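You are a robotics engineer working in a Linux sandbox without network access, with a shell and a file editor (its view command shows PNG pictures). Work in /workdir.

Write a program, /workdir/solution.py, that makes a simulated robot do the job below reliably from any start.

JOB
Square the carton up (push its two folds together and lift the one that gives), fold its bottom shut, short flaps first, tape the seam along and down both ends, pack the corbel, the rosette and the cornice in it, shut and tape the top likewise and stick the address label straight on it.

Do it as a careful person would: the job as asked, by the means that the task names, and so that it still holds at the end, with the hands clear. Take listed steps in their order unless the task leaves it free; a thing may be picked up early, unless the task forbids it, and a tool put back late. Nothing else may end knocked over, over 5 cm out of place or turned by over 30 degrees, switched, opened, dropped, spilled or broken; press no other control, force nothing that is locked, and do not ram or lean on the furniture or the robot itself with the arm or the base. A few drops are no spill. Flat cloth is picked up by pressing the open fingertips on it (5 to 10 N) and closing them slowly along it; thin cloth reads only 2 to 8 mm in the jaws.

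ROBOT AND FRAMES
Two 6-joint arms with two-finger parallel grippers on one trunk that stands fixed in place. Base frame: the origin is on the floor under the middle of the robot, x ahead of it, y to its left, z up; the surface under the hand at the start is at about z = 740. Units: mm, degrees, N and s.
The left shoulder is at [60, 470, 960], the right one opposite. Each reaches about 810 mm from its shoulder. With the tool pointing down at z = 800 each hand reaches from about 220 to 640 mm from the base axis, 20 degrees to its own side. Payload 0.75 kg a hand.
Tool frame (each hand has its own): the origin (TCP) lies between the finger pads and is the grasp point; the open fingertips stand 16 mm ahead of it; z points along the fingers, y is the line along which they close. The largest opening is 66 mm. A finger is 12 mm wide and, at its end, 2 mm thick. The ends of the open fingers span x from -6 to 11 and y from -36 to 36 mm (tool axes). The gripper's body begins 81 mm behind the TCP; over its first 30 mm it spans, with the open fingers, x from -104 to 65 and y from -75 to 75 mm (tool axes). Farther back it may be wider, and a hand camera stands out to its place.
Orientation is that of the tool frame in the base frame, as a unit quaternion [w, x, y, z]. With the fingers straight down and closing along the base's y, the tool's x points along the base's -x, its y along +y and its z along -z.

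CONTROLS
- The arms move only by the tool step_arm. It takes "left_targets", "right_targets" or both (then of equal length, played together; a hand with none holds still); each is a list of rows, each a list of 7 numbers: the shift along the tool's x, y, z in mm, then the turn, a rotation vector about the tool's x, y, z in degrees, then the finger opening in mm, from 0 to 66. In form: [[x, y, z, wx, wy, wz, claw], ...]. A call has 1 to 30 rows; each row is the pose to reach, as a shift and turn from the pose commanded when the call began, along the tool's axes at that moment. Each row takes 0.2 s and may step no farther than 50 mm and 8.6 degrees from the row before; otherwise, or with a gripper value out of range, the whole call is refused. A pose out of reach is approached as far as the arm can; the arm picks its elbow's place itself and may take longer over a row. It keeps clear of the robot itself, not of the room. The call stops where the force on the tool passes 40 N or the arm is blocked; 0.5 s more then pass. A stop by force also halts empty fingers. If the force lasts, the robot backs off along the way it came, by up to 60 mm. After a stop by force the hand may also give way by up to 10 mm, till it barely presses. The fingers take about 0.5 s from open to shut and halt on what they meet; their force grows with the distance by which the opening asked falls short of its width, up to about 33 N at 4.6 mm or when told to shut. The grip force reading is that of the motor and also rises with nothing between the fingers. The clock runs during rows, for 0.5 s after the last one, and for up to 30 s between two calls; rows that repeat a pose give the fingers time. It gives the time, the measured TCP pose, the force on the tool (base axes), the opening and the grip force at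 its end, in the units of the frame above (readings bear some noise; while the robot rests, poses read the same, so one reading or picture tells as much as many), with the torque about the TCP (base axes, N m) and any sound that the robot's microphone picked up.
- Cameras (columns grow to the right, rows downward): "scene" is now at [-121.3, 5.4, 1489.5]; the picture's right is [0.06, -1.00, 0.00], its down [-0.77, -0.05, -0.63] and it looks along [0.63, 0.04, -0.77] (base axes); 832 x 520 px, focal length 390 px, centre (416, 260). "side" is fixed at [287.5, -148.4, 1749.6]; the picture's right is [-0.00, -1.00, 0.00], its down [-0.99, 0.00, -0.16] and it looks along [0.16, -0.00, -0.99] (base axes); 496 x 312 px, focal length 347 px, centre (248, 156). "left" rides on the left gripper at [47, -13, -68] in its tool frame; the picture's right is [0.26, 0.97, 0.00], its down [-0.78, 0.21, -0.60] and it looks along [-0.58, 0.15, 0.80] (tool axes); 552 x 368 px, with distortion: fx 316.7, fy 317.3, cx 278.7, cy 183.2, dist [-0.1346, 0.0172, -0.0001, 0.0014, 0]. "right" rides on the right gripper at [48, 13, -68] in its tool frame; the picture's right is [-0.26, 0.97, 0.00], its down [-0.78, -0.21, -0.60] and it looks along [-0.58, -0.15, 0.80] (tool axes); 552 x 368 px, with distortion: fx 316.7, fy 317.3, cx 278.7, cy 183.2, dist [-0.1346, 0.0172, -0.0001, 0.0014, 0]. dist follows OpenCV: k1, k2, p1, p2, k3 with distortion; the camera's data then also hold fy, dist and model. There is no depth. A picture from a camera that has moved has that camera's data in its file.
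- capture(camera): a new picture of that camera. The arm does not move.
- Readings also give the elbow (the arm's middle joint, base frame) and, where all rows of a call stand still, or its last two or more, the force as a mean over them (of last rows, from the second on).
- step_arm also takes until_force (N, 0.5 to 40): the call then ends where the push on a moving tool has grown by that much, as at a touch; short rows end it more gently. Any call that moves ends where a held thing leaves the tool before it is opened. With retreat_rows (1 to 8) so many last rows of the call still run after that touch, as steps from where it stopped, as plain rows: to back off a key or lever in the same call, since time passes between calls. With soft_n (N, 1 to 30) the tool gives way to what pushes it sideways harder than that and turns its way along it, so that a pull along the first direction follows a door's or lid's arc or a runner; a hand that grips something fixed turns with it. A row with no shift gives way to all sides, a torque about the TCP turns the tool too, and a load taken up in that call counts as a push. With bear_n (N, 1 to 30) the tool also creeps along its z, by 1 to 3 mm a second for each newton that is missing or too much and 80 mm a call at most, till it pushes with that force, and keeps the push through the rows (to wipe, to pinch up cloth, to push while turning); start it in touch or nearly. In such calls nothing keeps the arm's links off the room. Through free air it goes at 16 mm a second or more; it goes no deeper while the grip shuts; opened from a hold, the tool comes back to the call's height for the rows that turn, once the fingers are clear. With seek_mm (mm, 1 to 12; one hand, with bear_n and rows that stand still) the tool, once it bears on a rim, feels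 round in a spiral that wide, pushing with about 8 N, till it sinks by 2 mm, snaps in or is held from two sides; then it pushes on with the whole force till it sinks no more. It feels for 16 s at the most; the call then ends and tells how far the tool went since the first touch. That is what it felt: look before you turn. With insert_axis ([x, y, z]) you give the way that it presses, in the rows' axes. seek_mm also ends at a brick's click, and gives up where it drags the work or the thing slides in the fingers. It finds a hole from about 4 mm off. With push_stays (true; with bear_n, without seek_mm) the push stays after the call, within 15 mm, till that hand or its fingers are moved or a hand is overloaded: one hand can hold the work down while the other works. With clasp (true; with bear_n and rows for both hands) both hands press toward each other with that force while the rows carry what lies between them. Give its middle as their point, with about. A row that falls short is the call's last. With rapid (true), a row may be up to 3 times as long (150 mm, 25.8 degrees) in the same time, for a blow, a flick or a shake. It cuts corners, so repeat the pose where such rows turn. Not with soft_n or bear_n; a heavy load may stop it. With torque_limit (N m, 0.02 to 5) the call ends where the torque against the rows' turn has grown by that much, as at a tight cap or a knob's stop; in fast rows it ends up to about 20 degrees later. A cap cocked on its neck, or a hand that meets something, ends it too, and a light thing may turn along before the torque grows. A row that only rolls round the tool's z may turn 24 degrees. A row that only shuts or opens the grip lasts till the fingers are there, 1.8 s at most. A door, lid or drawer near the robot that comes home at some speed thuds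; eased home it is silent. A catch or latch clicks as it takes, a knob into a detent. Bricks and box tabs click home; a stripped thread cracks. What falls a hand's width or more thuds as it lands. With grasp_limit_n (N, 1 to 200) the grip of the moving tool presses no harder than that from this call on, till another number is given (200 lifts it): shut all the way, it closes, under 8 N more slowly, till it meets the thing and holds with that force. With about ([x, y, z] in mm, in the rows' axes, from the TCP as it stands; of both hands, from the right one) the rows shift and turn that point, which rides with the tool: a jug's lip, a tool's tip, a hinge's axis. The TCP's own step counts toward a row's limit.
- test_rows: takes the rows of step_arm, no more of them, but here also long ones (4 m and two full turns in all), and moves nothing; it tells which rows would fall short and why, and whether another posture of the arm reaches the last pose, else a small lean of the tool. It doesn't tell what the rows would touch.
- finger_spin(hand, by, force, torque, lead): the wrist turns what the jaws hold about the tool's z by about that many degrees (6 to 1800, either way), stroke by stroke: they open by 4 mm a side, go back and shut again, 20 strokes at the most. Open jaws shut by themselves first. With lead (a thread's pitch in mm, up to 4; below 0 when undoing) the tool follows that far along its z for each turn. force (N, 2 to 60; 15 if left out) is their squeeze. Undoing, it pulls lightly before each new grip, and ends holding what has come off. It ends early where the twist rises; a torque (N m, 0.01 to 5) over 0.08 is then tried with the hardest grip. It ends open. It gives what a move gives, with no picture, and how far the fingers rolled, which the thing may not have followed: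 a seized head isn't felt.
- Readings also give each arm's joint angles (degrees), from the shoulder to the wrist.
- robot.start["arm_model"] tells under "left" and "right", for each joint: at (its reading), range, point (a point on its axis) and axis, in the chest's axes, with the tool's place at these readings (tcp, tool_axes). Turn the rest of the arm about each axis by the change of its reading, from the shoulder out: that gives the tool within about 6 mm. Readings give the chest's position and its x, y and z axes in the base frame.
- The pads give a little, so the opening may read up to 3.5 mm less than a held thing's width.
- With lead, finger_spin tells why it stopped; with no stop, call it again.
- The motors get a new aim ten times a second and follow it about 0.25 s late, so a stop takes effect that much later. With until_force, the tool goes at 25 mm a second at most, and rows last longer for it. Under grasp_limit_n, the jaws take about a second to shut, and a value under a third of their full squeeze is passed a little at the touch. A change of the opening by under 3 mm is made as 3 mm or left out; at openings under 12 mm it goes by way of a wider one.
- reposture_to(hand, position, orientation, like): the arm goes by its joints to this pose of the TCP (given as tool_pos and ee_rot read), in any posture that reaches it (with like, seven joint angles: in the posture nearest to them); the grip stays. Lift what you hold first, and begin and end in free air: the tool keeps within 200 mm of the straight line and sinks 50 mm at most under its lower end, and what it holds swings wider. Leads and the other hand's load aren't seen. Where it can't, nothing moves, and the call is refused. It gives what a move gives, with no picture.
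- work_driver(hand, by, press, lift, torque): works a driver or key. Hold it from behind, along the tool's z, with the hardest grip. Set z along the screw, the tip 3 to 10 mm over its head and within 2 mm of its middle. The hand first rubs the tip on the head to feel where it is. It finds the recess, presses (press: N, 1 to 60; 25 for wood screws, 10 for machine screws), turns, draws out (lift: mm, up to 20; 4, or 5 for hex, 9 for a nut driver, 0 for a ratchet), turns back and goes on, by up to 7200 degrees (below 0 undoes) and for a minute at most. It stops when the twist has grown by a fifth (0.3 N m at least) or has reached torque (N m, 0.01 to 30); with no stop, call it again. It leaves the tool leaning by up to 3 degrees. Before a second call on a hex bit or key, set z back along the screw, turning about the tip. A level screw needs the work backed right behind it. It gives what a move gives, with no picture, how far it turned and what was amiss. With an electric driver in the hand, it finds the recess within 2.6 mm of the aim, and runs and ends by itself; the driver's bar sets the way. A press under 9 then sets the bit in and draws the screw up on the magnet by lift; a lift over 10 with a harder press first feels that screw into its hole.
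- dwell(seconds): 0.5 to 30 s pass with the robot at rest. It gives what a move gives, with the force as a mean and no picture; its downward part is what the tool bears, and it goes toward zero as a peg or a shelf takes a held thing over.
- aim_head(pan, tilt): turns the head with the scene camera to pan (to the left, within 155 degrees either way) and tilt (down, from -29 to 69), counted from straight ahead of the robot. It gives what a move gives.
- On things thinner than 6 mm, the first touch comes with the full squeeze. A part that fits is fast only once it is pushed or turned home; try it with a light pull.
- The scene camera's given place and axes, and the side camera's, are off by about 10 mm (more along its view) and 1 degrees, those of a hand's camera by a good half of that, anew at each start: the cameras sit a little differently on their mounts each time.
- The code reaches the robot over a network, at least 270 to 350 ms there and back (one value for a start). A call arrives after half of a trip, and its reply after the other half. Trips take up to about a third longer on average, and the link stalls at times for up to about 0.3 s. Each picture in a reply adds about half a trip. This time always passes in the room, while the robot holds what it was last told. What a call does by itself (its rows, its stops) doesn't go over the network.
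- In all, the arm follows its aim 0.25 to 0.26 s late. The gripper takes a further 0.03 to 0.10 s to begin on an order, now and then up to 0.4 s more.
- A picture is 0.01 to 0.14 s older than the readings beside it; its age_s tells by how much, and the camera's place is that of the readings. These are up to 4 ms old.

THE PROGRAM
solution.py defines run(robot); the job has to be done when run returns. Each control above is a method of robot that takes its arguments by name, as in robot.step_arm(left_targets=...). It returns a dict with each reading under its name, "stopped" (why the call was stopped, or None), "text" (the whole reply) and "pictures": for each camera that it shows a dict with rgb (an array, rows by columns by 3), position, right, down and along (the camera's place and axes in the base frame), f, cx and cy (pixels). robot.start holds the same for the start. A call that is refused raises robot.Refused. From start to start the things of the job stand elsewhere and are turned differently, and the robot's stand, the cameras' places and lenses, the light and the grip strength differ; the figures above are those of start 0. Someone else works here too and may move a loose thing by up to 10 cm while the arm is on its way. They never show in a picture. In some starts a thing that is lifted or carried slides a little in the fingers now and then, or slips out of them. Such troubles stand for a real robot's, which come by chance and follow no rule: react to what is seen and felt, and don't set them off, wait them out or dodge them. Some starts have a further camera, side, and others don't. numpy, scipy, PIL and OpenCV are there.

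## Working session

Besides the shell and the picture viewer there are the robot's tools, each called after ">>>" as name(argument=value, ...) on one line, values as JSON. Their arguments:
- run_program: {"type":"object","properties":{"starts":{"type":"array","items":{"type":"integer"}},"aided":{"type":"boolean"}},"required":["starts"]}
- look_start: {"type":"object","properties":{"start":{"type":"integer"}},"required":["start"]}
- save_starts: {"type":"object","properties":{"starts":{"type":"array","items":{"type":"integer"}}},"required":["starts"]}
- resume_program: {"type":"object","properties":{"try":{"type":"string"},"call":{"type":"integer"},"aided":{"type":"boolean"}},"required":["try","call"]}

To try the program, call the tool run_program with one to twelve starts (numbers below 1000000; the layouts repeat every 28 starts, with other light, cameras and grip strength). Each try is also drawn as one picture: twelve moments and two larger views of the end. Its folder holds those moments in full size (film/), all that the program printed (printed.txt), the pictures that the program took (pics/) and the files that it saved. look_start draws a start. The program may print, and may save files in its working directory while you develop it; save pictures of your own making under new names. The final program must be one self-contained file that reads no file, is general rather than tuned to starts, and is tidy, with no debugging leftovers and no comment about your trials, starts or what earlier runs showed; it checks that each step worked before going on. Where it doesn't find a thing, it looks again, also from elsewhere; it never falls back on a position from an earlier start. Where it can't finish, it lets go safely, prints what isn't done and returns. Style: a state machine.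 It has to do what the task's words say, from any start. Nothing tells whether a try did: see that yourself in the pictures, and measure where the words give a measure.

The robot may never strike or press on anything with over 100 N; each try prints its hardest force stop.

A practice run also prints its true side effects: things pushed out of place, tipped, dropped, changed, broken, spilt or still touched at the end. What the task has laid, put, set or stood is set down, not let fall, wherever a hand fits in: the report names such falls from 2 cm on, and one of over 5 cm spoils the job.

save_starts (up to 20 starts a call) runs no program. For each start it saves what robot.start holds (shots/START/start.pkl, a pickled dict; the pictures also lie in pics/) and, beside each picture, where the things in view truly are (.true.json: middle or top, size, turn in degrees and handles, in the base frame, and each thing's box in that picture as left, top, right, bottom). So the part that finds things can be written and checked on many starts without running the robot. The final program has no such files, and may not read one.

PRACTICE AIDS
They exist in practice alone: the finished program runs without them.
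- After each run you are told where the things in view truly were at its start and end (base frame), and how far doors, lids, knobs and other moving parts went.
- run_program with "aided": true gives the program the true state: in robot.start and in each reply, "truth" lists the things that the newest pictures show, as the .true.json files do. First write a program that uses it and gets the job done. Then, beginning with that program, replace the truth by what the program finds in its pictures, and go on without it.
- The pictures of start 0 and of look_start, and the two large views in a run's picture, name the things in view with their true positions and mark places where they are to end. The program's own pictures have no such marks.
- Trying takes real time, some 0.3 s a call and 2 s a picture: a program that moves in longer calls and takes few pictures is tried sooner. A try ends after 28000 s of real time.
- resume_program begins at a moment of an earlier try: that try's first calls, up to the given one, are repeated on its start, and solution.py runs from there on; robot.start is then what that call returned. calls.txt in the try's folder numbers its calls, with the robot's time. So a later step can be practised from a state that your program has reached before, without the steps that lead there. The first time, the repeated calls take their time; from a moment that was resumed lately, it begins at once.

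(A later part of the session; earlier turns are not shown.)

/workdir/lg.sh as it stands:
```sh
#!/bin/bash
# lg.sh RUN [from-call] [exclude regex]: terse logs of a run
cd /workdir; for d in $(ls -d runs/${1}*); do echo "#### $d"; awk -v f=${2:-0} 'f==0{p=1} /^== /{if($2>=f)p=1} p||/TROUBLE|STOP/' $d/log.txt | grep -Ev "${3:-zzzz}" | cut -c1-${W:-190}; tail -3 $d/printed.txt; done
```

```bash
cd /workdir && W=200 ./lg.sh 059
```

```text
#### runs/059_start17
resumed /workdir/runs/056_start17/mark_0257.pkl
  261 r gun ok q0.87 n82 at(545 -495 769) h7 tw(13 -6 -2 0 -1 0) err(-5 3 0) -1
  274 s carton ok q0.68 n91 at(373 -136 864) h-40 tw(-1 -1 1 0 0 0) err(-3 5 1) -1 c(427 -83 864) y141.0 t90 L=87 b[90 90 90 90] t[0? -0 -6? 8] 
  274 s gun ok q0.66 n47 at(491 -227 932) h133 tw(4 5 -6 3 -4 1) err(-6 3 4) -3
  275 l carton ok q0.55 n80 at(376 -136 864) h-40 tw(7 -4 -3 0 0 0) err(0 4 0) -1 c(427 -83 864) y141.0 t90 L=87 b[90 90 90 90] t[0? -0 -6? 8] 
  275 l gun ok q0.61 n45 at(498 -230 926) h131 tw(6 -3 -7 -1 -3 0) err(1 0 -4) -1
   281 want(121 -40 -32) true(125 10 -43) read(118 -2 -38) psi-29 hold(-199 33 -14)(2 -46 -8) op22.1 ['rip'] c(427 -83 864) y141.0 
   283 want(121 -10 -32) true(124 10 -14) read(115 -3 -9) psi-29 hold(-198 33 -14)(2 -47 -8) op22.1 [] c(427 -83 864) y141.0 
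   285 want(121 -40 -32) true(126 11 -41) read(113 -3 -33) psi-27 hold(-199 34 -13)(3 -47 -10) op22.4 ['rip'] c(427 -83 864) y141.0 
   287 want(121 -10 -32) true(125 11 -15) read(113 -2 -7) psi-28 hold(-198 33 -14)(2 -47 -9) op22.4 ['rip'] c(427 -83 864) y141.0 
   289 want(121 10 -32) true(105 14 12) read(93 1 21) psi-30 hold(-199 33 -14)(2 -47 -9) op22.4 [] c(427 -83 864) y141.0 
   291 want(86 10 -28) true(89 12 13) read(82 1 17) psi-26 hold(-199 33 -15)(3 -47 -8) op22.1 [] c(427 -83 864) y141.0 
   293 want(82 13 -24) true(80 -1 11) read(87 -7 5) psi-26 hold(-200 32 -14)(2 -44 -1) op21.8 ['rip'] c(427 -83 864) y141.0 
   295 want(45 13 -19) true(44 -6 12) read(53 -6 5) psi-21 hold(-200 32 -14)(5 -43 -2) op21.8 ['rip'] c(427 -83 864) y141.0 
   297 want(15 13 -15) true(14 3 11) read(21 -4 6) psi-17 hold(-200 31 -15)(0 -44 -1) op21.8 ['rip'] c(427 -83 864) y141.0 
  touch 304 left True at-T (2 -1 16) tip (369 -63 932) bias (-4 2 6 0 -2 -4) F (-3 2 17)
   307 want(-90 13 35 5) true(-102 -9 11) read(-98 3 7) psi32 hold(-197 29 -13)(-1 -39 -3) op21.8 ['rip', 'rip', 'rip', 'rip'] c(431 -79 864) y141.0 
   309 want(-125 13 48 5) true(-135 -8 13) read(-132 7 9) psi45 hold(-197 29 -13)(0 -38 -3) op21.8 [] c(431 -79 864) y141.0 
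   311 want(-130 -5 56) true(-137 -9 6) read(-133 6 3) psi53 hold(-197 28 -14)(0 -38 -3) op21.8 [] c(431 -79 864) y141.0 
   313 want(-121 -5 56) true(-81 -11 14) read(-76 8 11) psi59 hold(-198 29 -14)(0 -37 -3) op21.8 [] c(431 -79 864) y141.0 
   315 want(-121 -35 56) true(-75 -10 11) read(-71 9 5) psi63 hold(-197 29 -13)(0 -37 -4) op21.8 ['rip'] c(431 -79 864) y141.0 
   318 want(-140 90 0) true(-139 -4 100) read(-135 3 97) psi-1 hold(-199 30 -14)(-2 -40 -2) op21.8 ['rip', 'snap'] c(431 -79 864) y141.0 
  327 r gun ok q0.70 n101 at(550 -475 769) h12 tw(7 26 0 0 0 6) err(-2 -7 0) -1
  331 s carton ok q0.75 n149 at(380 -133 864) h-40 tw(4 3 0 0 0 0) err(0 3 0) -1 c(431 -78 864) y141.0 t90 L=87? b[90? 90? 90? 90?] t[0? -0? -6? 2?] 
== 332 t688 turn_over
  336 l carton ok q0.57 n110 at(382 -133 864) h-40 tw(5 2 -3 0 0 0) err(2 3 0) -1 c(431 -78 864) y141.0 t90 L=87? b[90 90 90 90] t[0? -0 0 2] 
  340 r carton ok q0.68 n112 at(382 -133 864) h-40 tw(-2 -5 -3 -2 1 1) err(1 3 0) -1 c(431 -78 864) y141.0 t90 L=87 b[90 90 90 90] t[0 -0 0? 2?] 
  350 s carton ok q0.75 n104 at(390 -83 864) h-88 tw(-5 3 1 0 0 2) err(0 5 0) -2 c(467 -86 864) y94.0 t90 L=87 b[90 90 90 90] t[0 -0 0 1?] 
  368 s carton ok q0.74 n135 at(390 -82 791) h-91 tw(-5 3 1 0 0 -1) err(-2 1 1) -0 c(315 -85 790) y89.0 t90 L=88 b[90 90 90? 90?] t[0 -0 1 -1] 
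== 369 t767 splay
bias scene [  2.3  -5.  -14.8  -0.   -0.1  -0.6] left [-0.2 -0.9  3.6  0.3 -2.4 -4. ] right [-0.8 -0.5 -0.4 -0.9 -1.1  4.6] cpu 7
```

```bash
cd /workdir && ls && wc -l src/*.py && cat src/job2.py
```

```text
__pycache__
lg.sh
mk.sh
pics
runs
shots
solution.py
src
start0
tmp
v.sh
   36 src/cam.py
  157 src/dev.py
  225 src/eyes.py
  226 src/fit.py
  351 src/job.py
  282 src/job2.py
    0 src/job3.py
  166 src/kin.py
  243 src/rig.py
   59 src/shapes.py
   80 src/space.py
  105 src/ways.py
 1930 total

    # Folding an end shut

    def rim(self):
        """Coordinates on the carton, from the level of its upper hinges."""
        return Frame(self.eyes.places["carton"], 48)

    def see_carton(self, upper=None, lower=None, doubt=(3, 2)):
        """Makes sure that the carton stands about where it was left, and with its flaps as they are meant to be."""
        eyes = self.eyes
        if upper:
            eyes.shapes["carton"] = carton(upper, lower)
        eyes.loosen("carton", lying(*doubt, 0.1))
        if not eyes.look("scene", "carton"):
            raise Trouble("the carton is not as it should be")

    def swing_carton(self, goal, by):
        """Lifts the carton a little by the wall that the right hand pinches, turns it and sets it down at goal."""
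        rig, start = self.rig, Frame(self.eyes.places["carton"]).T
        hold, by = inv(start) @ self.right.want, by + wrap(heading_of(goal) - heading_of(start), 180)
        path = [placed(*(start[:3, 3] + u * (goal - start)[:3, 3] * (1, 1, 0)), heading_of(start) + u * by) @ hold
                for u in np.linspace(0, 1, math.ceil(abs(by) / 7) + 2)]
        self.right.push = np.zeros(3)
        rig.go(right=[raised(T, 13) for T in path], speed=120, within=3)
        rig.touch("right", raised(path[-1], 2), (0, 0, -1.5))
        self.eyes.expect("carton", goal, lying(5, 3))

    def crease(self, n, squaring):
        """Folds the near short flap in with the left hand and nips it against its wall, so that it stays shut."""
        rig, left, right = self.rig, self.left, self.right

        def straddle(inward, z):
            return self.rim().tip(inward - 105, n, z, 0, 15, 90)

        def folding(angle, radius, off):
            inward, z = swing(angle, radius, off)
            return straddle(inward - 34, z - 13)
        self.ways.transit("left", folding(0, 70, 45), grip=66, within=4)
        rig.go(folding(0, 50, 28))
        for angles in ((15, 30, 45), (60, 75, 90)):
            c, s = cs(angles[-1])
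            left.push, right.push = 2.5 * self.rim().vector(c, 0, -s), self.rim().vector(-squaring, 0, 0)
            rig.move([folding(angle, 46, 3) for angle in angles], right.want, speed=60)
        left.push, right.push = -2 * EZ, np.zeros(3)
        rig.move(straddle(9, -35), right.want, speed=50)
        rig.fingers("left", 16)
        return [straddle(9, -35), straddle(9, 15), straddle(-50, 60), straddle(-75, 70)]

    def let_go(self, hand, way, opening=66):
        self.rig.arms[hand].push = np.zeros(3)
        self.rig.fingers(hand, opening)
        self.rig.move(**{hand: way}, speed=100)

    def crease_first(self):
        self.let_go("left", self.crease(-25, 2))
        self.swing_carton(self.bench(-85, -65, 124), -180)
        self.see_carton((0, 90, 0, 0), UPRIGHT)
        return "crease_second"

    def crease_second(self):
        self.let_go("left", self.crease(15, 1))
        self.swing_carton(self.bench(-125, -41, 124), 0)
        self.see_carton((90, 90, 0, 0), UPRIGHT)
        return "fold_bottom"

    def fold_far_flap(self, start=0):
        """Folds the farther long flap down with the left hand, and holds it."""
        rig, left = self.rig, self.left

        def folding(angle, radius, off):
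            inward, z = swing(angle, radius, off)
            return self.rim().tip(-60, 75 - inward, z, 0, 32)
        self.ways.transit("left", self.rim().tip(-150, 125, 90, 0, 32), grip=0, within=4)
        self.eyes.align("left", "carton")
        rig.go(folding(start, 55, 35))
        for angles in np.split(np.arange(start, 91, 15), (-4, -2)):
            c, s = cs(angles[-2] if len(angles) > 2 else angles[-1])
            left.push = 4 * self.rim().vector(0, -c, -s)
            rig.move([folding(angle, 48, 3 + 5 * cs(angle)[0]) for angle in angles], speed=60)
        left.push = -10 * EZ
        rig.move(left.want, hold=2)

    def fold_near_flap(self, rim):
        """Folds the nearer long flap down with the right hand; the left one then takes both flaps over."""
        rig, left, right = self.rig, self.left, self.right

        def folding(angle, radius, off):
            inward, z = swing(angle, radius, off)
            return rim.tip(60, inward - 50, z, -90, 0, -90)
        rig.move(right=folding(0, 52, 12), speed=80)
        for angles in ((15, 30), (45, 60), (75, 90)):
            c, s = cs(angles[-1])
            right.push = 2.8 * rim.vector(0, c, -s)
            rig.move(right=[folding(angle, 50, 3) for angle in angles], speed=60)
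        right.push = -8 * EZ
        rig.move(right=right.want, hold=2)
        left.push = np.zeros(3)
        rig.move(self.rim().tip(-60, 15, 18, 0, 32), speed=60)
        rig.go(self.rim().tip(-60, 0, 15, 0, 32), grips={"left": 56})
        rig.press("left", self.rim().tip(-60, 0, 5, 0, 32), 10)
        right.push = np.zeros(3)
        rig.go(right=shifted(right.want, rim.vector(30, 0, 60)), within=9)

    def fold_bottom(self):
        self.fold_far_flap()
        rim = self.rim()
        rim.T = shifted(rim.T, rim.vector(0, apply(inv(rim.T), tip_of(self.right.at))[1] + 76.5, 0))
        self.let_go("right", rim.tip(40, -76, 50, -90, 0, -90), 50)
        self.fold_near_flap(rim)
        self.eyes.shapes["carton"] = carton(SHUT, UPRIGHT)
        self.rest("right")
        self.see_carton(doubt=(5, 3))
        return "tape_bottom"

    # Taping

    def gun_arc(self, home):
        """The tool's poses as it tips the lying gun up about its roller: first pivoting in the fingers, then with them."""
        def poses(askew):
            place = home @ placed(*GUN_GRASP[:3, 3], askew) @ pose(-GUN_GRASP[:3, 3])
            for angle in (0, 7, 15, 23, 31, GUN_DROOP, 48, 59, 70):
                held = min(angle, GUN_DROOP)
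                x, y, z = [(vec(13, 0, -29) + turn(EY, a) @ vec(-205, 32, 22))[k] for k, a in enumerate((held, held, angle))]
                yield place @ pose(vec(x, y, z + 0.15 * (angle - held)), turn(EY, angle - held) @ aim(180))
        for askew in sorted(range(-18, 19, 2), key=abs):
            path = list(poses(askew))
            read = [self.right.as_read(T) for T in [raised(path[0], 110)] + path]
            if follow("right", read, posture("right", read[0]))[0] > 2.5:
                return path
        raise Trouble("the tape gun is out of reach")

    def take_gun(self):
        """Picks the gun up by its handle, so that it hangs from the fingers at the angle for taping."""
        rig, right, eyes = self.rig, self.right, self.eyes
        if not any(self.sight("right", "gun", lambda place: raised(self.gun_arc(Frame(place).T)[0], 110)) for _ in range(3)):
            raise Trouble("the tape gun does not stay put")
        self.gun_home = Frame(eyes.places["gun"]).T
        path = self.gun_arc(self.gun_home)
        rig.go(right=raised(path[0], 35), speed=100, grips={"right": 56})
        rig.go(right=path[0], speed=80, within=3)
        if not 17 < rig.fingers("right", 0, grasp_limit_n=16) < 30:
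            raise Trouble("the grip missed the tape gun")
        eyes.forget("gun")
        right.load = 1.5
        rig.move(right=path[1:6], speed=80, hold=1)
        rig.fingers("right", 0, grasp_limit_n=200)
        right.load, right.cargo = 3.0, apply(inv(GUN_HOLD), np.vstack([s.corners for s in GUN.solids]))
        rig.move(right=path[6:] + [raised(path[-1], 40)], speed=100)

    def see_gun(self, hold, doubt, *sources):
        """How the gun sits in the right hand."""
        eyes, right = self.eyes, self.right
        place = right.at @ inv(hold)
        spread = lever(place[:3, 3] - right.at[:3, 3]) @ along(right.at[:3, :3]) @ np.diag(doubt)
        eyes.expect("gun", place, spread @ spread.T)
        seen = [name for source in sources for name in eyes.look(source, "carton", "gun")]
        place = eyes.places["gun"]
        eyes.forget("gun")
        if "gun" not in seen:
            raise Trouble("the tape gun is not in the hand")
        return inv(place) @ right.at

    def tape(self):
        """Rolls the tape up the far end, along the seam and down the near end, and tears it off."""
        rig, left, right = self.rig, self.left, self.right

        def gun(s, z, pitch, n=0.0):
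            """The roller at a point over the seam, the gun pitched from straight down toward the far end."""
            c, k = cs(pitch)
            return rim.T @ pose(vec(s, n, 3 + z), np.c_[(k, 0, -c), (c, 0, k), (0, -1, 0)]) @ hold

        def roll(push, *stations, **options):
            right.push, rig.sounds = rim.vector(*push), []
            rig.move(right=[gun(*station) for station in stations], **options)
            DEV_gun(self, rim, hold, stations[-1])
            return rig.sounds

        def roller():
            return apply(inv(rim.T) @ right.at, right.point)

        def lay(push, start, end):
            """Rolls along a face; where that pays no tape out, again and harder."""
            for more in (1.0, 1.35, 1.7):
                roll(more * vec(*push), start, speed=40, hold=2)
                if "rip" in roll(more * vec(*push), end, speed=40):
                    return
            raise Trouble("the tape does not stick")
        self.take_gun()
        rim, hold = self.rim(), GUN_HOLD
        self.ways.transit("right", gun(150, 22, -28), within=3)
        hold = self.see_gun(hold, (4, 2, 4, 2, 6, 2), "scene", "left")
        rim, right.point = self.rim(), inv(hold)[:3, 3]
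        rig.go(right=gun(140, -35, -32))
        lay((-5, 0, 0), (121, -40, -32), (121, -10, -32))
        wall = roller()[0]
        for height in range(10, 43, 8):
            roll((-5, 0, 0), (121, height, -32), speed=40, hold=1)
            if roller()[0] < wall - 15:
                break
        else:
            raise Trouble("the roller does not come over the edge")
        roll((0, 0, 0), (86, height, -28), speed=180)
        lay((0, 0, -6), (82, 13, -24), (45, 13, -19))
        roll((0, 0, -6), (15, 13, -15), speed=50)
        left.push = np.zeros(3)
        rig.move(rim.tip(-60, 0, 25, 0, 32), speed=60)
        rig.go([rim.tip(-60, 50, 25, 0, 32), rim.tip(-55, 52, 18, -50, 55)], grips={"left": 0})
        rig.press("left", rim.tip(-55, 52, 4, -50, 55), 13)
        roll((0, 0, -6), (-90, 13, 35, 5), speed=50)
        roll((0, 0, -3), (-125, 13, 48, 5), speed=40)
        roll((0, 0, 0), (-130, -5, 56), speed=60)
        lay((10, 0, 0), (-121, -5, 56), (-121, -35, 56))
        rig.move(right=gun(-121, -62, 56), speed=40)
        roll((0, 0, 0), (-135, -60, 45), (-170, 10, 20), (-140, 90, 0), speed=60)
        left.push, right.point = np.zeros(3), np.zeros(3)
        rig.move(raised(left.want, 60), speed=100)
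        self.put_gun_back()

    def put_gun_back(self):
        rig, right = self.rig, self.right
        self.eyes.relax("right")
        path = self.gun_arc(self.gun_home)[::-1]
        self.ways.transit("right", raised(path[0], 40), within=4)
        rig.move(right=path[:4], speed=100)
        right.load, right.cargo = 1.5, np.zeros((0, 3))
        rig.move(right=path[4:], speed=60, hold=1, grasp_limit_n=16)
        right.load = 0.0
        rig.fingers("right", 56, grasp_limit_n=200)
        rig.go(right=raised(right.want, 110), grips={"right": 66}, within=9)
        self.eyes.expect("gun", self.gun_home, lying(8, 6))
        if not self.eyes.look("right", "gun"):
            self.find("gun")

    def tape_bottom(self):
        self.tape()
        self.rest()
        self.see_carton(doubt=(8, 4))
        return "turn_over"

    # Turning the carton over

    def turn_over(self):
        """Clasps the carton by its ends, brings it square to the robot and turns it over between the hands."""
        rig, left, right = self.rig, self.left, self.right

        def clasp(middle, heading, lean, roll=0.0, half=108.0):
            ends, half = Frame(placed(*middle, heading)), half + 5 * cs(lean)[0]
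            return ends.tip(-half, 0, 0, 0, lean, roll), ends.tip(half, 0, 0, 180, lean, -roll)

        def carry(force, *stations, **options):
            way = vec(*cs(stations[-1][1]), 0)
            left.push, right.push = force * way, -force * way
            return rig.move(*zip(*[clasp(*station) for station in stations]), **options)

        def stands():
            return self.rim().point(0, 0, -51), self.rim().heading
        for hand, T in zip(SIDE, clasp(stands()[0] + 90 * EZ, stands()[1], 35, 0, 175)):
            self.ways.transit(hand, T, grip=66, within=4)
            self.eyes.align(hand, "carton")
        (start, heading), goal = stands(), vec(max(395, self.ways.edge + 85), self.lane(), TABLE + 121)
        rig.go(*clasp(start, heading, 35, 0, 125))
        carry(5, (start, heading, 35), speed=30)
        for part in np.split(np.linspace(0, 1, 13)[1:], 3):
            carry(5, *[(start + (goal - start) * u, heading + (-90 - heading) * u, 35) for u in part], speed=60)
        carry(0, (goal, -90, 35, 0, 125))
        self.eyes.expect("carton", placed(*goal[:2], TABLE + 124, -90), lying(14, 4))
        self.see_carton()
        start, heading = stands()
        rig.go(*zip(*[clasp(start + 30 * EZ, heading, lean, roll, 140) for lean, roll in
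                      ((50, 0), (70, 0), (70, -45), (70, -90), (70, -135), (70, -180))]))
        rig.go(*clasp(start, heading, 70, -180, 123))
        carry(8, (start, heading, 70, -180), speed=30)
        top, low = vec(*goal[:2], 925), vec(*goal[:2], TABLE + 53)
        carry(8, (start + 30 * EZ, heading, 70, -180), (top, -90, 90, -180), speed=80)
        carry(8, *[(top, -90, 90, roll) for roll in range(-170, 1, 10)], speed=130)
        carry(8, (top, -90, 70), (low + 15 * EZ, -90, 70), speed=80)
        carry(8, (low, -90, 70), speed=30)
        carry(0, (low + 5 * EZ, -90, 70, 0, 126), speed=60)
        rig.go(*clasp(low + 150 * EZ, -90, 60, 0, 160), within=9)
        self.eyes.expect("carton", placed(*low[:2], TABLE + 51, -90), lying(10, 4), carton(UPRIGHT, SHUT))
        self.see_carton()
        return "splay"
```

```bash
cd /workdir && cat src/job.py
```

```text
REST = {"left": tip((330, 400, 1030), aim(-10, 10)), "right": tip((330, -490, 1030), aim(0, 10))}
HEIGHT = {"carton": TABLE, "gun": TABLE + 29, "cornice": TABLE, "rosette": TABLE, "corbel": TABLE, "label": TABLE + 75}
SLOT = {"corbel": (0, -130), "rosette": (55, 0), "cornice": (0, 130)}
WIDTH = {"corbel": 42.0, "rosette": 52.0, "cornice": 44.0}
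SHIFTS = {"corbel": (0, -14, 14, -26), "rosette": (0, -10), "cornice": (0, -18, 18, -34)}
PRESS_SPOT = {"corbel": (21, 0, 26), "rosette": (0, 0, 21), "cornice": (0, 6, 33)}
LYING = pose(np.zeros(3), np.c_[-EY, EZ, -EX])
CAMERA_STAND = pose(vec(30, 0, -85))
GUN_DROOP = 38
GUN_GRASP, GUN_HOLD = pose(vec(-192, 32, -7)), pose(vec(-196, 32, -8), turn(EY, -GUN_DROOP) @ aim(180))


class Grasp:
    """A way to take a piece by its long sides: from which end, how far along it, and how askew, leant and tilted."""

    def __init__(self, hand, end, shift, askew, lean, tilt):
        self.hand, self.end, self.shift, self.askew, self.lean, self.tilt = hand, end, shift, askew, lean, tilt
        self.height = 6.0 + 32 * abs(cs(tilt)[1]) + 0.04 * lean
        self.cost = abs(askew) / 2.5 + abs(lean - 12) / 7 + abs(tilt) / 1.2 + abs(shift) / 9

    def on(self, place):
        s, n = self.shift * vec(*cs(self.end))
        return Frame(place).tip(s, n, self.height, self.end + self.askew, self.lean, 0, self.tilt)

    def holding(self, foot, heading):
        """The tool's pose with the piece standing level at foot, the fingers leaning toward heading."""
        return Frame(placed(*foot, heading)).tip(self.shift, 0, self.height, 0, self.lean)

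    def parking(self, name):
        return self.holding(vec(*SLOT[name], DECK), -90 * SIDE[self.hand])


def over_deck(arm, T):
    """A pose raised as far as the robot keeps its fingers from its own deck."""
    return raised(T, max(0.0, DECK + 8 - tip_of(arm.as_read(T))[2])) if T[0, 3] < 190 else T


class Job:
    """The state machine: each state does a step, checks it and names the next state."""

    def __init__(self, robot):
        self.rig = Rig(robot)
        self.eyes = Eyes(self.rig)
        self.ways = Ways(self.rig, self.eyes)
        self.left, self.right = self.rig.left, self.rig.right
        self.state, self.failures, self.gun_home = "survey", {}, None

    def step(self):
        try:
            self.state = getattr(self, self.state)()
        except Trouble as trouble:
            self.failures[self.state] = self.failures.get(self.state, 0) + 1
            raise

    # Looking

    def rest(self, *hands):
        for hand in hands or SIDE:
            if gap(self.rig.arms[hand].want, REST[hand])[0] > 30:
                self.ways.transit(hand, REST[hand], grip=66, within=8)

    def view_from(self, hand, point, back=190.0, height=950.0):
        """Holds a hand's camera where it overlooks a point."""
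        heading = bearing(hand, point)
        radius = np.clip(np.hypot(*(point - shoulder(hand))[:2]) - back, 230, 470)
        self.ways.transit(hand, tip((*(shoulder(hand)[:2] + radius * vec(*cs(heading))), height), aim(heading, 14)), grip=66, within=8)

    def vantages(self):
        """Takes one picture of the table after another, from ever other places."""
        self.rest()
        for pan, tilt in ((-8, 53), (-25, 48), (10, 48)):
            self.rig.robot.aim_head(pan=pan, tilt=tilt)
            yield self.eyes.glance("scene")
        self.rig.robot.aim_head(pan=-8, tilt=53)
        for hand, point in (("right", (560, -450)), ("right", (480, -150)), ("left", (520, 0)), ("left", (300, 0))):
            self.view_from(hand, vec(*point, TABLE), 260, 1000)
            yield self.eyes.glance(hand)
            self.rest()

    def find(self, *names):
        missing = list(names)
        for name in names:
            self.eyes.forget(name)
        for _ in self.vantages():
            missing = [name for name in missing if not (self.eyes.search(name, HEIGHT[name])
                                                        or name in ITEMS and self.eyes.search(name, DECK))]
            if not missing:
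                return
        raise Trouble("cannot find the " + ", the ".join(missing))

    def survey(self):
        for hand in SIDE:
            if not self.eyes.calibrate(hand, Camera(self.rig.robot.start["pictures"][hand])):
                self.rest(hand)
                self.eyes.calibrate(hand, self.rig.look(hand))
        self.find(*SOUGHT)
        for hand in SIDE:
            self.view_from(hand, self.eyes.places["carton"][:3, 3])
            if "carton" not in self.eyes.look(hand, *SOUGHT):
                raise Trouble("the carton is not where it was seen")
            self.rest(hand)
        self.eyes.look("scene", *SOUGHT)
        self.ways.edge = Chart(self.eyes.view, TABLE, [ROBOT_DECK]).near_edge()
        self.ways.back = max([self.ways.edge + 465] + [self.eyes.places[name][0, 3] + 70 for name in ITEMS])
        return "clear_table"

    # Handling the pieces

    def choose_grasp(self, name, place, hands, usable):
        grasps = [Grasp(*g) for g in itertools.product(hands, range(0, 360, 90 if name == "rosette" else 180), SHIFTS[name],
                                                       (0, -7, 7, -14, 14), range(2, 45, 6), (0, -6, 6))]
        solids = self.ways.obstacles(None, name)
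        for grasp in sorted(grasps, key=lambda g: g.cost):
            T, arm = grasp.on(place), self.rig.arms[grasp.hand]
            if at_ease(arm, T) and at_ease(arm, T @ CAMERA_STAND) and usable(grasp):
                poses = [T, T @ pose(-40 * EZ), T @ CAMERA_STAND]
                if self.ways.room(grasp.hand, poses, 66, solids[1:]).min() > 5 \
                        and self.ways.room(grasp.hand, [T], 66, solids[:1], False)[0] > 12:
                    return grasp
        return None

    def sight(self, hand, name, stand):
        """Brings a hand to the pose that stand gives for a thing's place, and makes sure of that place from there."""
        for _ in range(3):
            self.ways.transit(hand, stand(self.eyes.places[name]), grip=66, within=4)
            if not self.eyes.look(hand, name):
                break
            if gap(self.rig.arms[hand].at, stand(self.eyes.places[name]))[0] < 25:
                return True
        self.find(name)
        return False

    def take(self, name, grasp):
        """Picks a piece up; False if it turns out to be elsewhere."""
        rig, hand, arm = self.rig, grasp.hand, self.rig.arms[grasp.hand]
        if not self.sight(hand, name, lambda place: grasp.on(place) @ CAMERA_STAND):
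            return False
        rig.go(**{hand: grasp.on(self.eyes.places[name]) @ pose(vec(5, 0, -48))}, speed=100, within=3)
        self.eyes.look(hand, name)
        T = over_deck(arm, grasp.on(self.eyes.places[name]))
        rig.go(**{hand: T @ pose(-30 * EZ)}, speed=80, within=1)
        stop = rig.move(**{hand: T}, speed=60, hold=1)
        if stop or not WIDTH[name] - 6 < rig.fingers(hand, 0) < WIDTH[name] + 8:
            rig.fingers(hand, 66)
            rig.move(**{hand: arm.want @ pose(-60 * EZ)}, speed=80)
            raise Trouble(f"the grip missed the {name}")
        hold = inv(grasp.holding(np.zeros(3), grasp.end))
        arm.cargo, arm.load = apply(hold, np.vstack([s.corners for s in ITEMS[name].solids])), 1.0
        self.eyes.forget(name)
        rig.go(**{hand: lifted(arm, arm.want, 45)}, speed=100, within=9)
        return True

    def put(self, hand, T):
        """Sets what a hand holds down at T, coming from above."""
        arm = self.rig.arms[hand]
        self.rig.go(**{hand: raised(T, 14)}, speed=90)
        self.rig.move(**{hand: over_deck(arm, T)}, speed=40, hold=1)
        arm.cargo, arm.load = np.zeros((0, 3)), 0.0
        self.rig.fingers(hand, 66)

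    def park(self, name, grasp):
        hand, foot, heading = grasp.hand, vec(*SLOT[name], DECK), -90 * SIDE[grasp.hand]
        T = grasp.parking(name)
        self.ways.transit(hand, lifted(self.rig.arms[hand], T, 55), within=9)
        if self.rig.arms[hand].opening < WIDTH[name] - 8:
            raise Trouble(f"the {name} slipped out")
        self.put(hand, T)
        self.eyes.expect(name, placed(*foot, heading - grasp.end), lying(5, 4))
        self.rig.go(**{hand: [T @ pose(-50 * EZ), T @ CAMERA_STAND]}, speed=120, within=9)
        if not self.eyes.look(hand, name):
            self.find(name)

    def parking_grasp(self, name, place):
        return self.choose_grasp(name, place, SIDE, lambda grasp: at_ease(self.rig.arms[grasp.hand], grasp.parking(name)))

    def draw_near(self, name):
        """Drags a piece that no grasp reaches, with the fingertips on its top, to where one does."""
        place, solids = self.eyes.places[name], self.ways.obstacles(None, name)
        spot = apply(place, PRESS_SPOT[name])
        for lean, hand in itertools.product(range(14, 51, 6), SIDE):
            arm, stand = self.rig.arms[hand], inv(place) @ tip(spot, aim(bearing(hand, spot), lean))
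            if at_ease(arm, place @ stand) and self.ways.room(hand, [place @ stand], 66, solids)[0] > 8:
                break
        else:
            raise Trouble(f"the {name} is out of reach")
        if not self.sight(hand, name, lambda place: place @ stand @ CAMERA_STAND):
            return
        place, corners = self.eyes.places[name], np.vstack([s.corners for s in ITEMS[name].solids]) + 4 * EZ

        def worth(way):
            room = clearance(np.array([apply(place, corners) + way * u for u in (0.3, 0.6, 1)]), solids[1:]).min()
            if room < 0 or not at_ease(arm, shifted(place @ stand, way)):
                return min(room, 0) - 100
            grasp = self.parking_grasp(name, shifted(place, way))
            return 0.3 * min(room, 15) - (grasp.cost if grasp else 30 + 0.1 * way[0])
        way = max((d * vec(*cs(a), 0) for d in (45, 85) for a in range(100, 261, 20)), key=worth)
        T = place @ stand
        self.rig.go(**{hand: T @ pose(-20 * EZ)}, grips={hand: 0 if name == "corbel" else 20}, speed=100)
        self.rig.bear({hand: [T, shifted(T, way)]}, 5)
        self.eyes.expect(name, shifted(place, 0.8 * way), lying(15, 14))
        self.rig.go(**{hand: raised(arm.want, 20)}, within=9)
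        self.rig.go(**{hand: arm.want @ CAMERA_STAND}, grips={hand: 66}, within=9)
        if not self.eyes.look(hand, name):
            self.find(name)

    def clear_table(self):
        """Stands the pieces on the robot's deck, out of the carton's way."""
        waiting = [name for name in ITEMS if self.eyes.places[name][2, 3] < DECK - 20]
        if not waiting:
            return "lay_out"
        grasps = {name: self.parking_grasp(name, self.eyes.places[name]) for name in waiting}
        name = min(waiting, key=lambda name: grasps[name].cost if grasps[name] else 99)
        if grasps[name] is None:
            self.rest()
            self.draw_near(name)
        else:
            self.rest(self.rig.other(grasps[name].hand).hand)
            if self.take(name, grasps[name]):
                self.park(name, grasps[name])
        return "clear_table"

    # Squaring the carton up

    def lane(self):
        """How far to the left the carton has to be for the right hand to fit between it and the tape gun."""
        return np.clip(max(s.corners[:, 1].max() for s in GUN.at(self.eyes.places["gun"])) + 318, -125, -85)

    def lay_out(self):
        """Slides the flat carton, under the fingertips of both hands, to where there is room round it."""
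        rig, eyes = self.rig, self.eyes
        self.rest()
        if "carton" not in eyes.look("scene", "carton", "gun", "label"):
            self.find("carton")
        feeder, y = FEEDER.moved(eyes.places["label"]).corners, self.lane()
        x = min(440, feeder[:, 0].min() - 138) if feeder[:, 1].max() > y - 195 else 440
        start, goal = eyes.places["carton"], placed(max(x, self.ways.edge + 90), y, TABLE, 0)
        if gap(start, goal)[0] < 18 and gap(start, goal)[1] < 6:
            return "square_up"
        middle = placed(min(start[0, 3], goal[0, 3]), y, TABLE, 0)
        places = [start] + dense([start, middle, goal], 12, 2)
        spots = {"left": vec(0, 140, 9), "right": vec(0, -110, 10.5)}
        paths = {hand: [easiest(rig.arms[hand], apply(T, spots[hand])) for T in places] for hand in SIDE}
        for hand in SIDE:
            self.ways.transit(hand, paths[hand][0] @ pose(-20 * EZ), grip=30)
        rig.bear(paths, 6)
        rig.move(raised(self.left.want, 60), raised(self.right.want, 60))
        eyes.expect("carton", goal, lying(15, 5))
        return "lay_out"

    def square_up(self):
        """Pushes the two folds together, lifts the right one till it gives, and carries it up over its wall."""
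        rig, left, right = self.rig, self.left, self.right
        stands = {"left": lambda place, n, z: Frame(place).tip(0, 183 + n, z, -90, 38, -90),
                  "right": lambda place, n, z: Frame(place).tip(0, -183.5 - n, 3 + z, 90, 40)}
        places = {}
        for hand, stand in stands.items():
            if not self.sight(hand, "carton", lambda place: stand(place, 35, 60)):
                return "lay_out"
            places[hand] = self.eyes.places["carton"]
        rig.go(*[stands[hand](places[hand], 11, 14) for hand in SIDE], grips={"left": 0, "right": 50}, speed=80)
        for hand in SIDE:
            rig.touch(hand, stands[hand](places[hand], 11, 3), (0, 0, -2), 15)
        across = Frame(places["left"]).vector(0, 1, 0)
        left.push, right.push = -4 * across - 3 * EZ, 4 * across - EZ
        rig.move(shifted(left.want, -11 * across), shifted(right.want, 11 * across), speed=25, hold=2)
        anchor, fold, held = left.want, tip_of(right.at), right.want[:3, :3]
        span = np.linalg.norm(fold - tip_of(left.at))
        for angle, force in ((0, 6), (4, 6), (8, 6), (12, 7), (12, 10), (12, 13), (13, 16), (14, 19), (15, 22)):
            c, s = cs(angle)
            right.push = force * (c * across - s * EZ)
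            left.push = -right.push - 3 * EZ
            rig.move(anchor, tip(fold + 2 * across + span * ((1 - c) * across + s * EZ) - 2 * EZ, held), speed=40, hold=2)
            if np.linalg.norm(tip_of(right.at) - tip_of(left.at)) < span - 9:
                break
        else:
            raise Trouble("the fold does not give")
        hinge = fold + 150 * across - 4 * EZ
        for angle in (45, 60, 75, 87):
            c, s = cs(angle)
            right.push = 5 * unit((210 + 150 * c) * across - 150 * s * EZ)
            left.push = -right.push * (1, 1, 0) - 2 * EZ
            rig.move(anchor, tip(hinge + 150 * (s * EZ - c * across), held), speed=40)
        right.push, left.push = 3 * across - 12 * EZ, np.zeros(3)
        rig.move(anchor, right.want, hold=2)
        place = Frame(places["left"]).T
        place[:2, 3] = (tip_of(left.at) - 108 * across)[:2]
        rig.move(left=[shifted(anchor, 25 * across + 25 * EZ), shifted(anchor, 50 * across + 110 * EZ)], speed=70)
        self.eyes.expect("carton", raised(place, 76.5) @ LYING, lying(4, 2), carton(UPRIGHT, UPRIGHT, 1))
        if not self.eyes.look("scene", "carton"):
            raise Trouble("the carton has not opened")
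        return "wedge"

    def wedge(self):
        """Folds the first short bottom flap part way in, so that the carton cannot fall flat again."""
        rig, place = self.rig, self.eyes.places["carton"]
        heading = heading_of(place) + 90

        def finger(angle, off):
            d, z = swing(angle, 55, off)
            return tip(apply(place, (d - 106.5, 10, 44 + z)), aim(heading - 25 + angle / 7, 72))
        fold = [finger(angle, 3) for angle in range(0, 91, 15)]
        self.ways.transit("left", raised(finger(0, 45), 50), grip=0)
        rig.go(finger(0, 25))
        self.eyes.glance("left")
        rig.move(fold, speed=60, hold=1)
        rig.move(fold[-2:1:-1] + [finger(20, 30), raised(finger(0, 45), 60)], speed=90)
        self.right.push = np.zeros(3)
        away = Frame(place).vector(1, 0, 0)
        rig.move(right=[shifted(self.right.want, 40 * away + 20 * EZ), shifted(self.right.want, 90 * away + 90 * EZ)], speed=60)
        self.eyes.expect("carton", shifted(place, 8 * away), lying(6, 3), carton((40, 0, 0, 0), UPRIGHT, 7))
        self.rest("left")
        if not self.eyes.look("scene", "carton"):
            raise Trouble("the carton has not stayed open")
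        return "stand_up"

    def bench(self, y, heading, height):
        """A place to work on the carton, swung round the left shoulder as far as the table's edge requires."""
        root = pose(shoulder("left"))
        for angle in range(15):
            place = root @ placed(0, 0, 0, angle) @ inv(root) @ placed(378, y, TABLE + height, heading)
            if place[0, 3] > self.ways.edge + 85:
                break
        return place

    def stand_up(self):
        """Pinches the wall that lies on top at its bottom flap and stands the carton on its other end."""
        rig, right = self.rig, self.right

        def pinch(place, back=0.0):
            lean = 90 - min(18.0, 0.25 * back)
            return tip(apply(place, (9, 75.5 + 0.12 * max(back - 80, 0), 36 + back)), aim(heading_of(place) + 90, lean, -90))
        self.ways.transit("right", pinch(self.eyes.places["carton"], 120), grip=66, within=4)
        self.eyes.align("right", "carton")
        place, goal = self.eyes.places["carton"], self.bench(-85, -65, 124)
        rig.go(right=pinch(place, 105), speed=80)
        rig.go(right=[pinch(place, back) for back in (75, 50, 25, 0)], speed=80, grips={"right": 50})
        rig.fingers("right", 0)
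        start, end = tip_of(right.want), apply(goal, (9, 75.5, 36))
        h0, h1 = heading_of(place) + 90, heading_of(goal) + 90
        path = [tip(start + (end - start) * u + (70 * math.sin(math.pi * u) ** 0.6 + 15 * u) * EZ,
                    aim(h0 + (h1 - h0) * u, 90 * np.clip(1.125 - u / 0.8, 0, 1), -90)) for u in np.linspace(0, 0.999, 21)[1:]]
        right.load = 0.9
        rig.go(right=path, speed=100)
        rig.touch("right", tip(end + 3 * EZ, aim(h1, 0, -90)), (0, 0, -1.5))
        right.load = 0.0
        self.eyes.expect("carton", goal, lying(6, 3))
        if not self.eyes.look("scene", "carton"):
            raise Trouble("the carton does not stand")
        return "crease_first"
```

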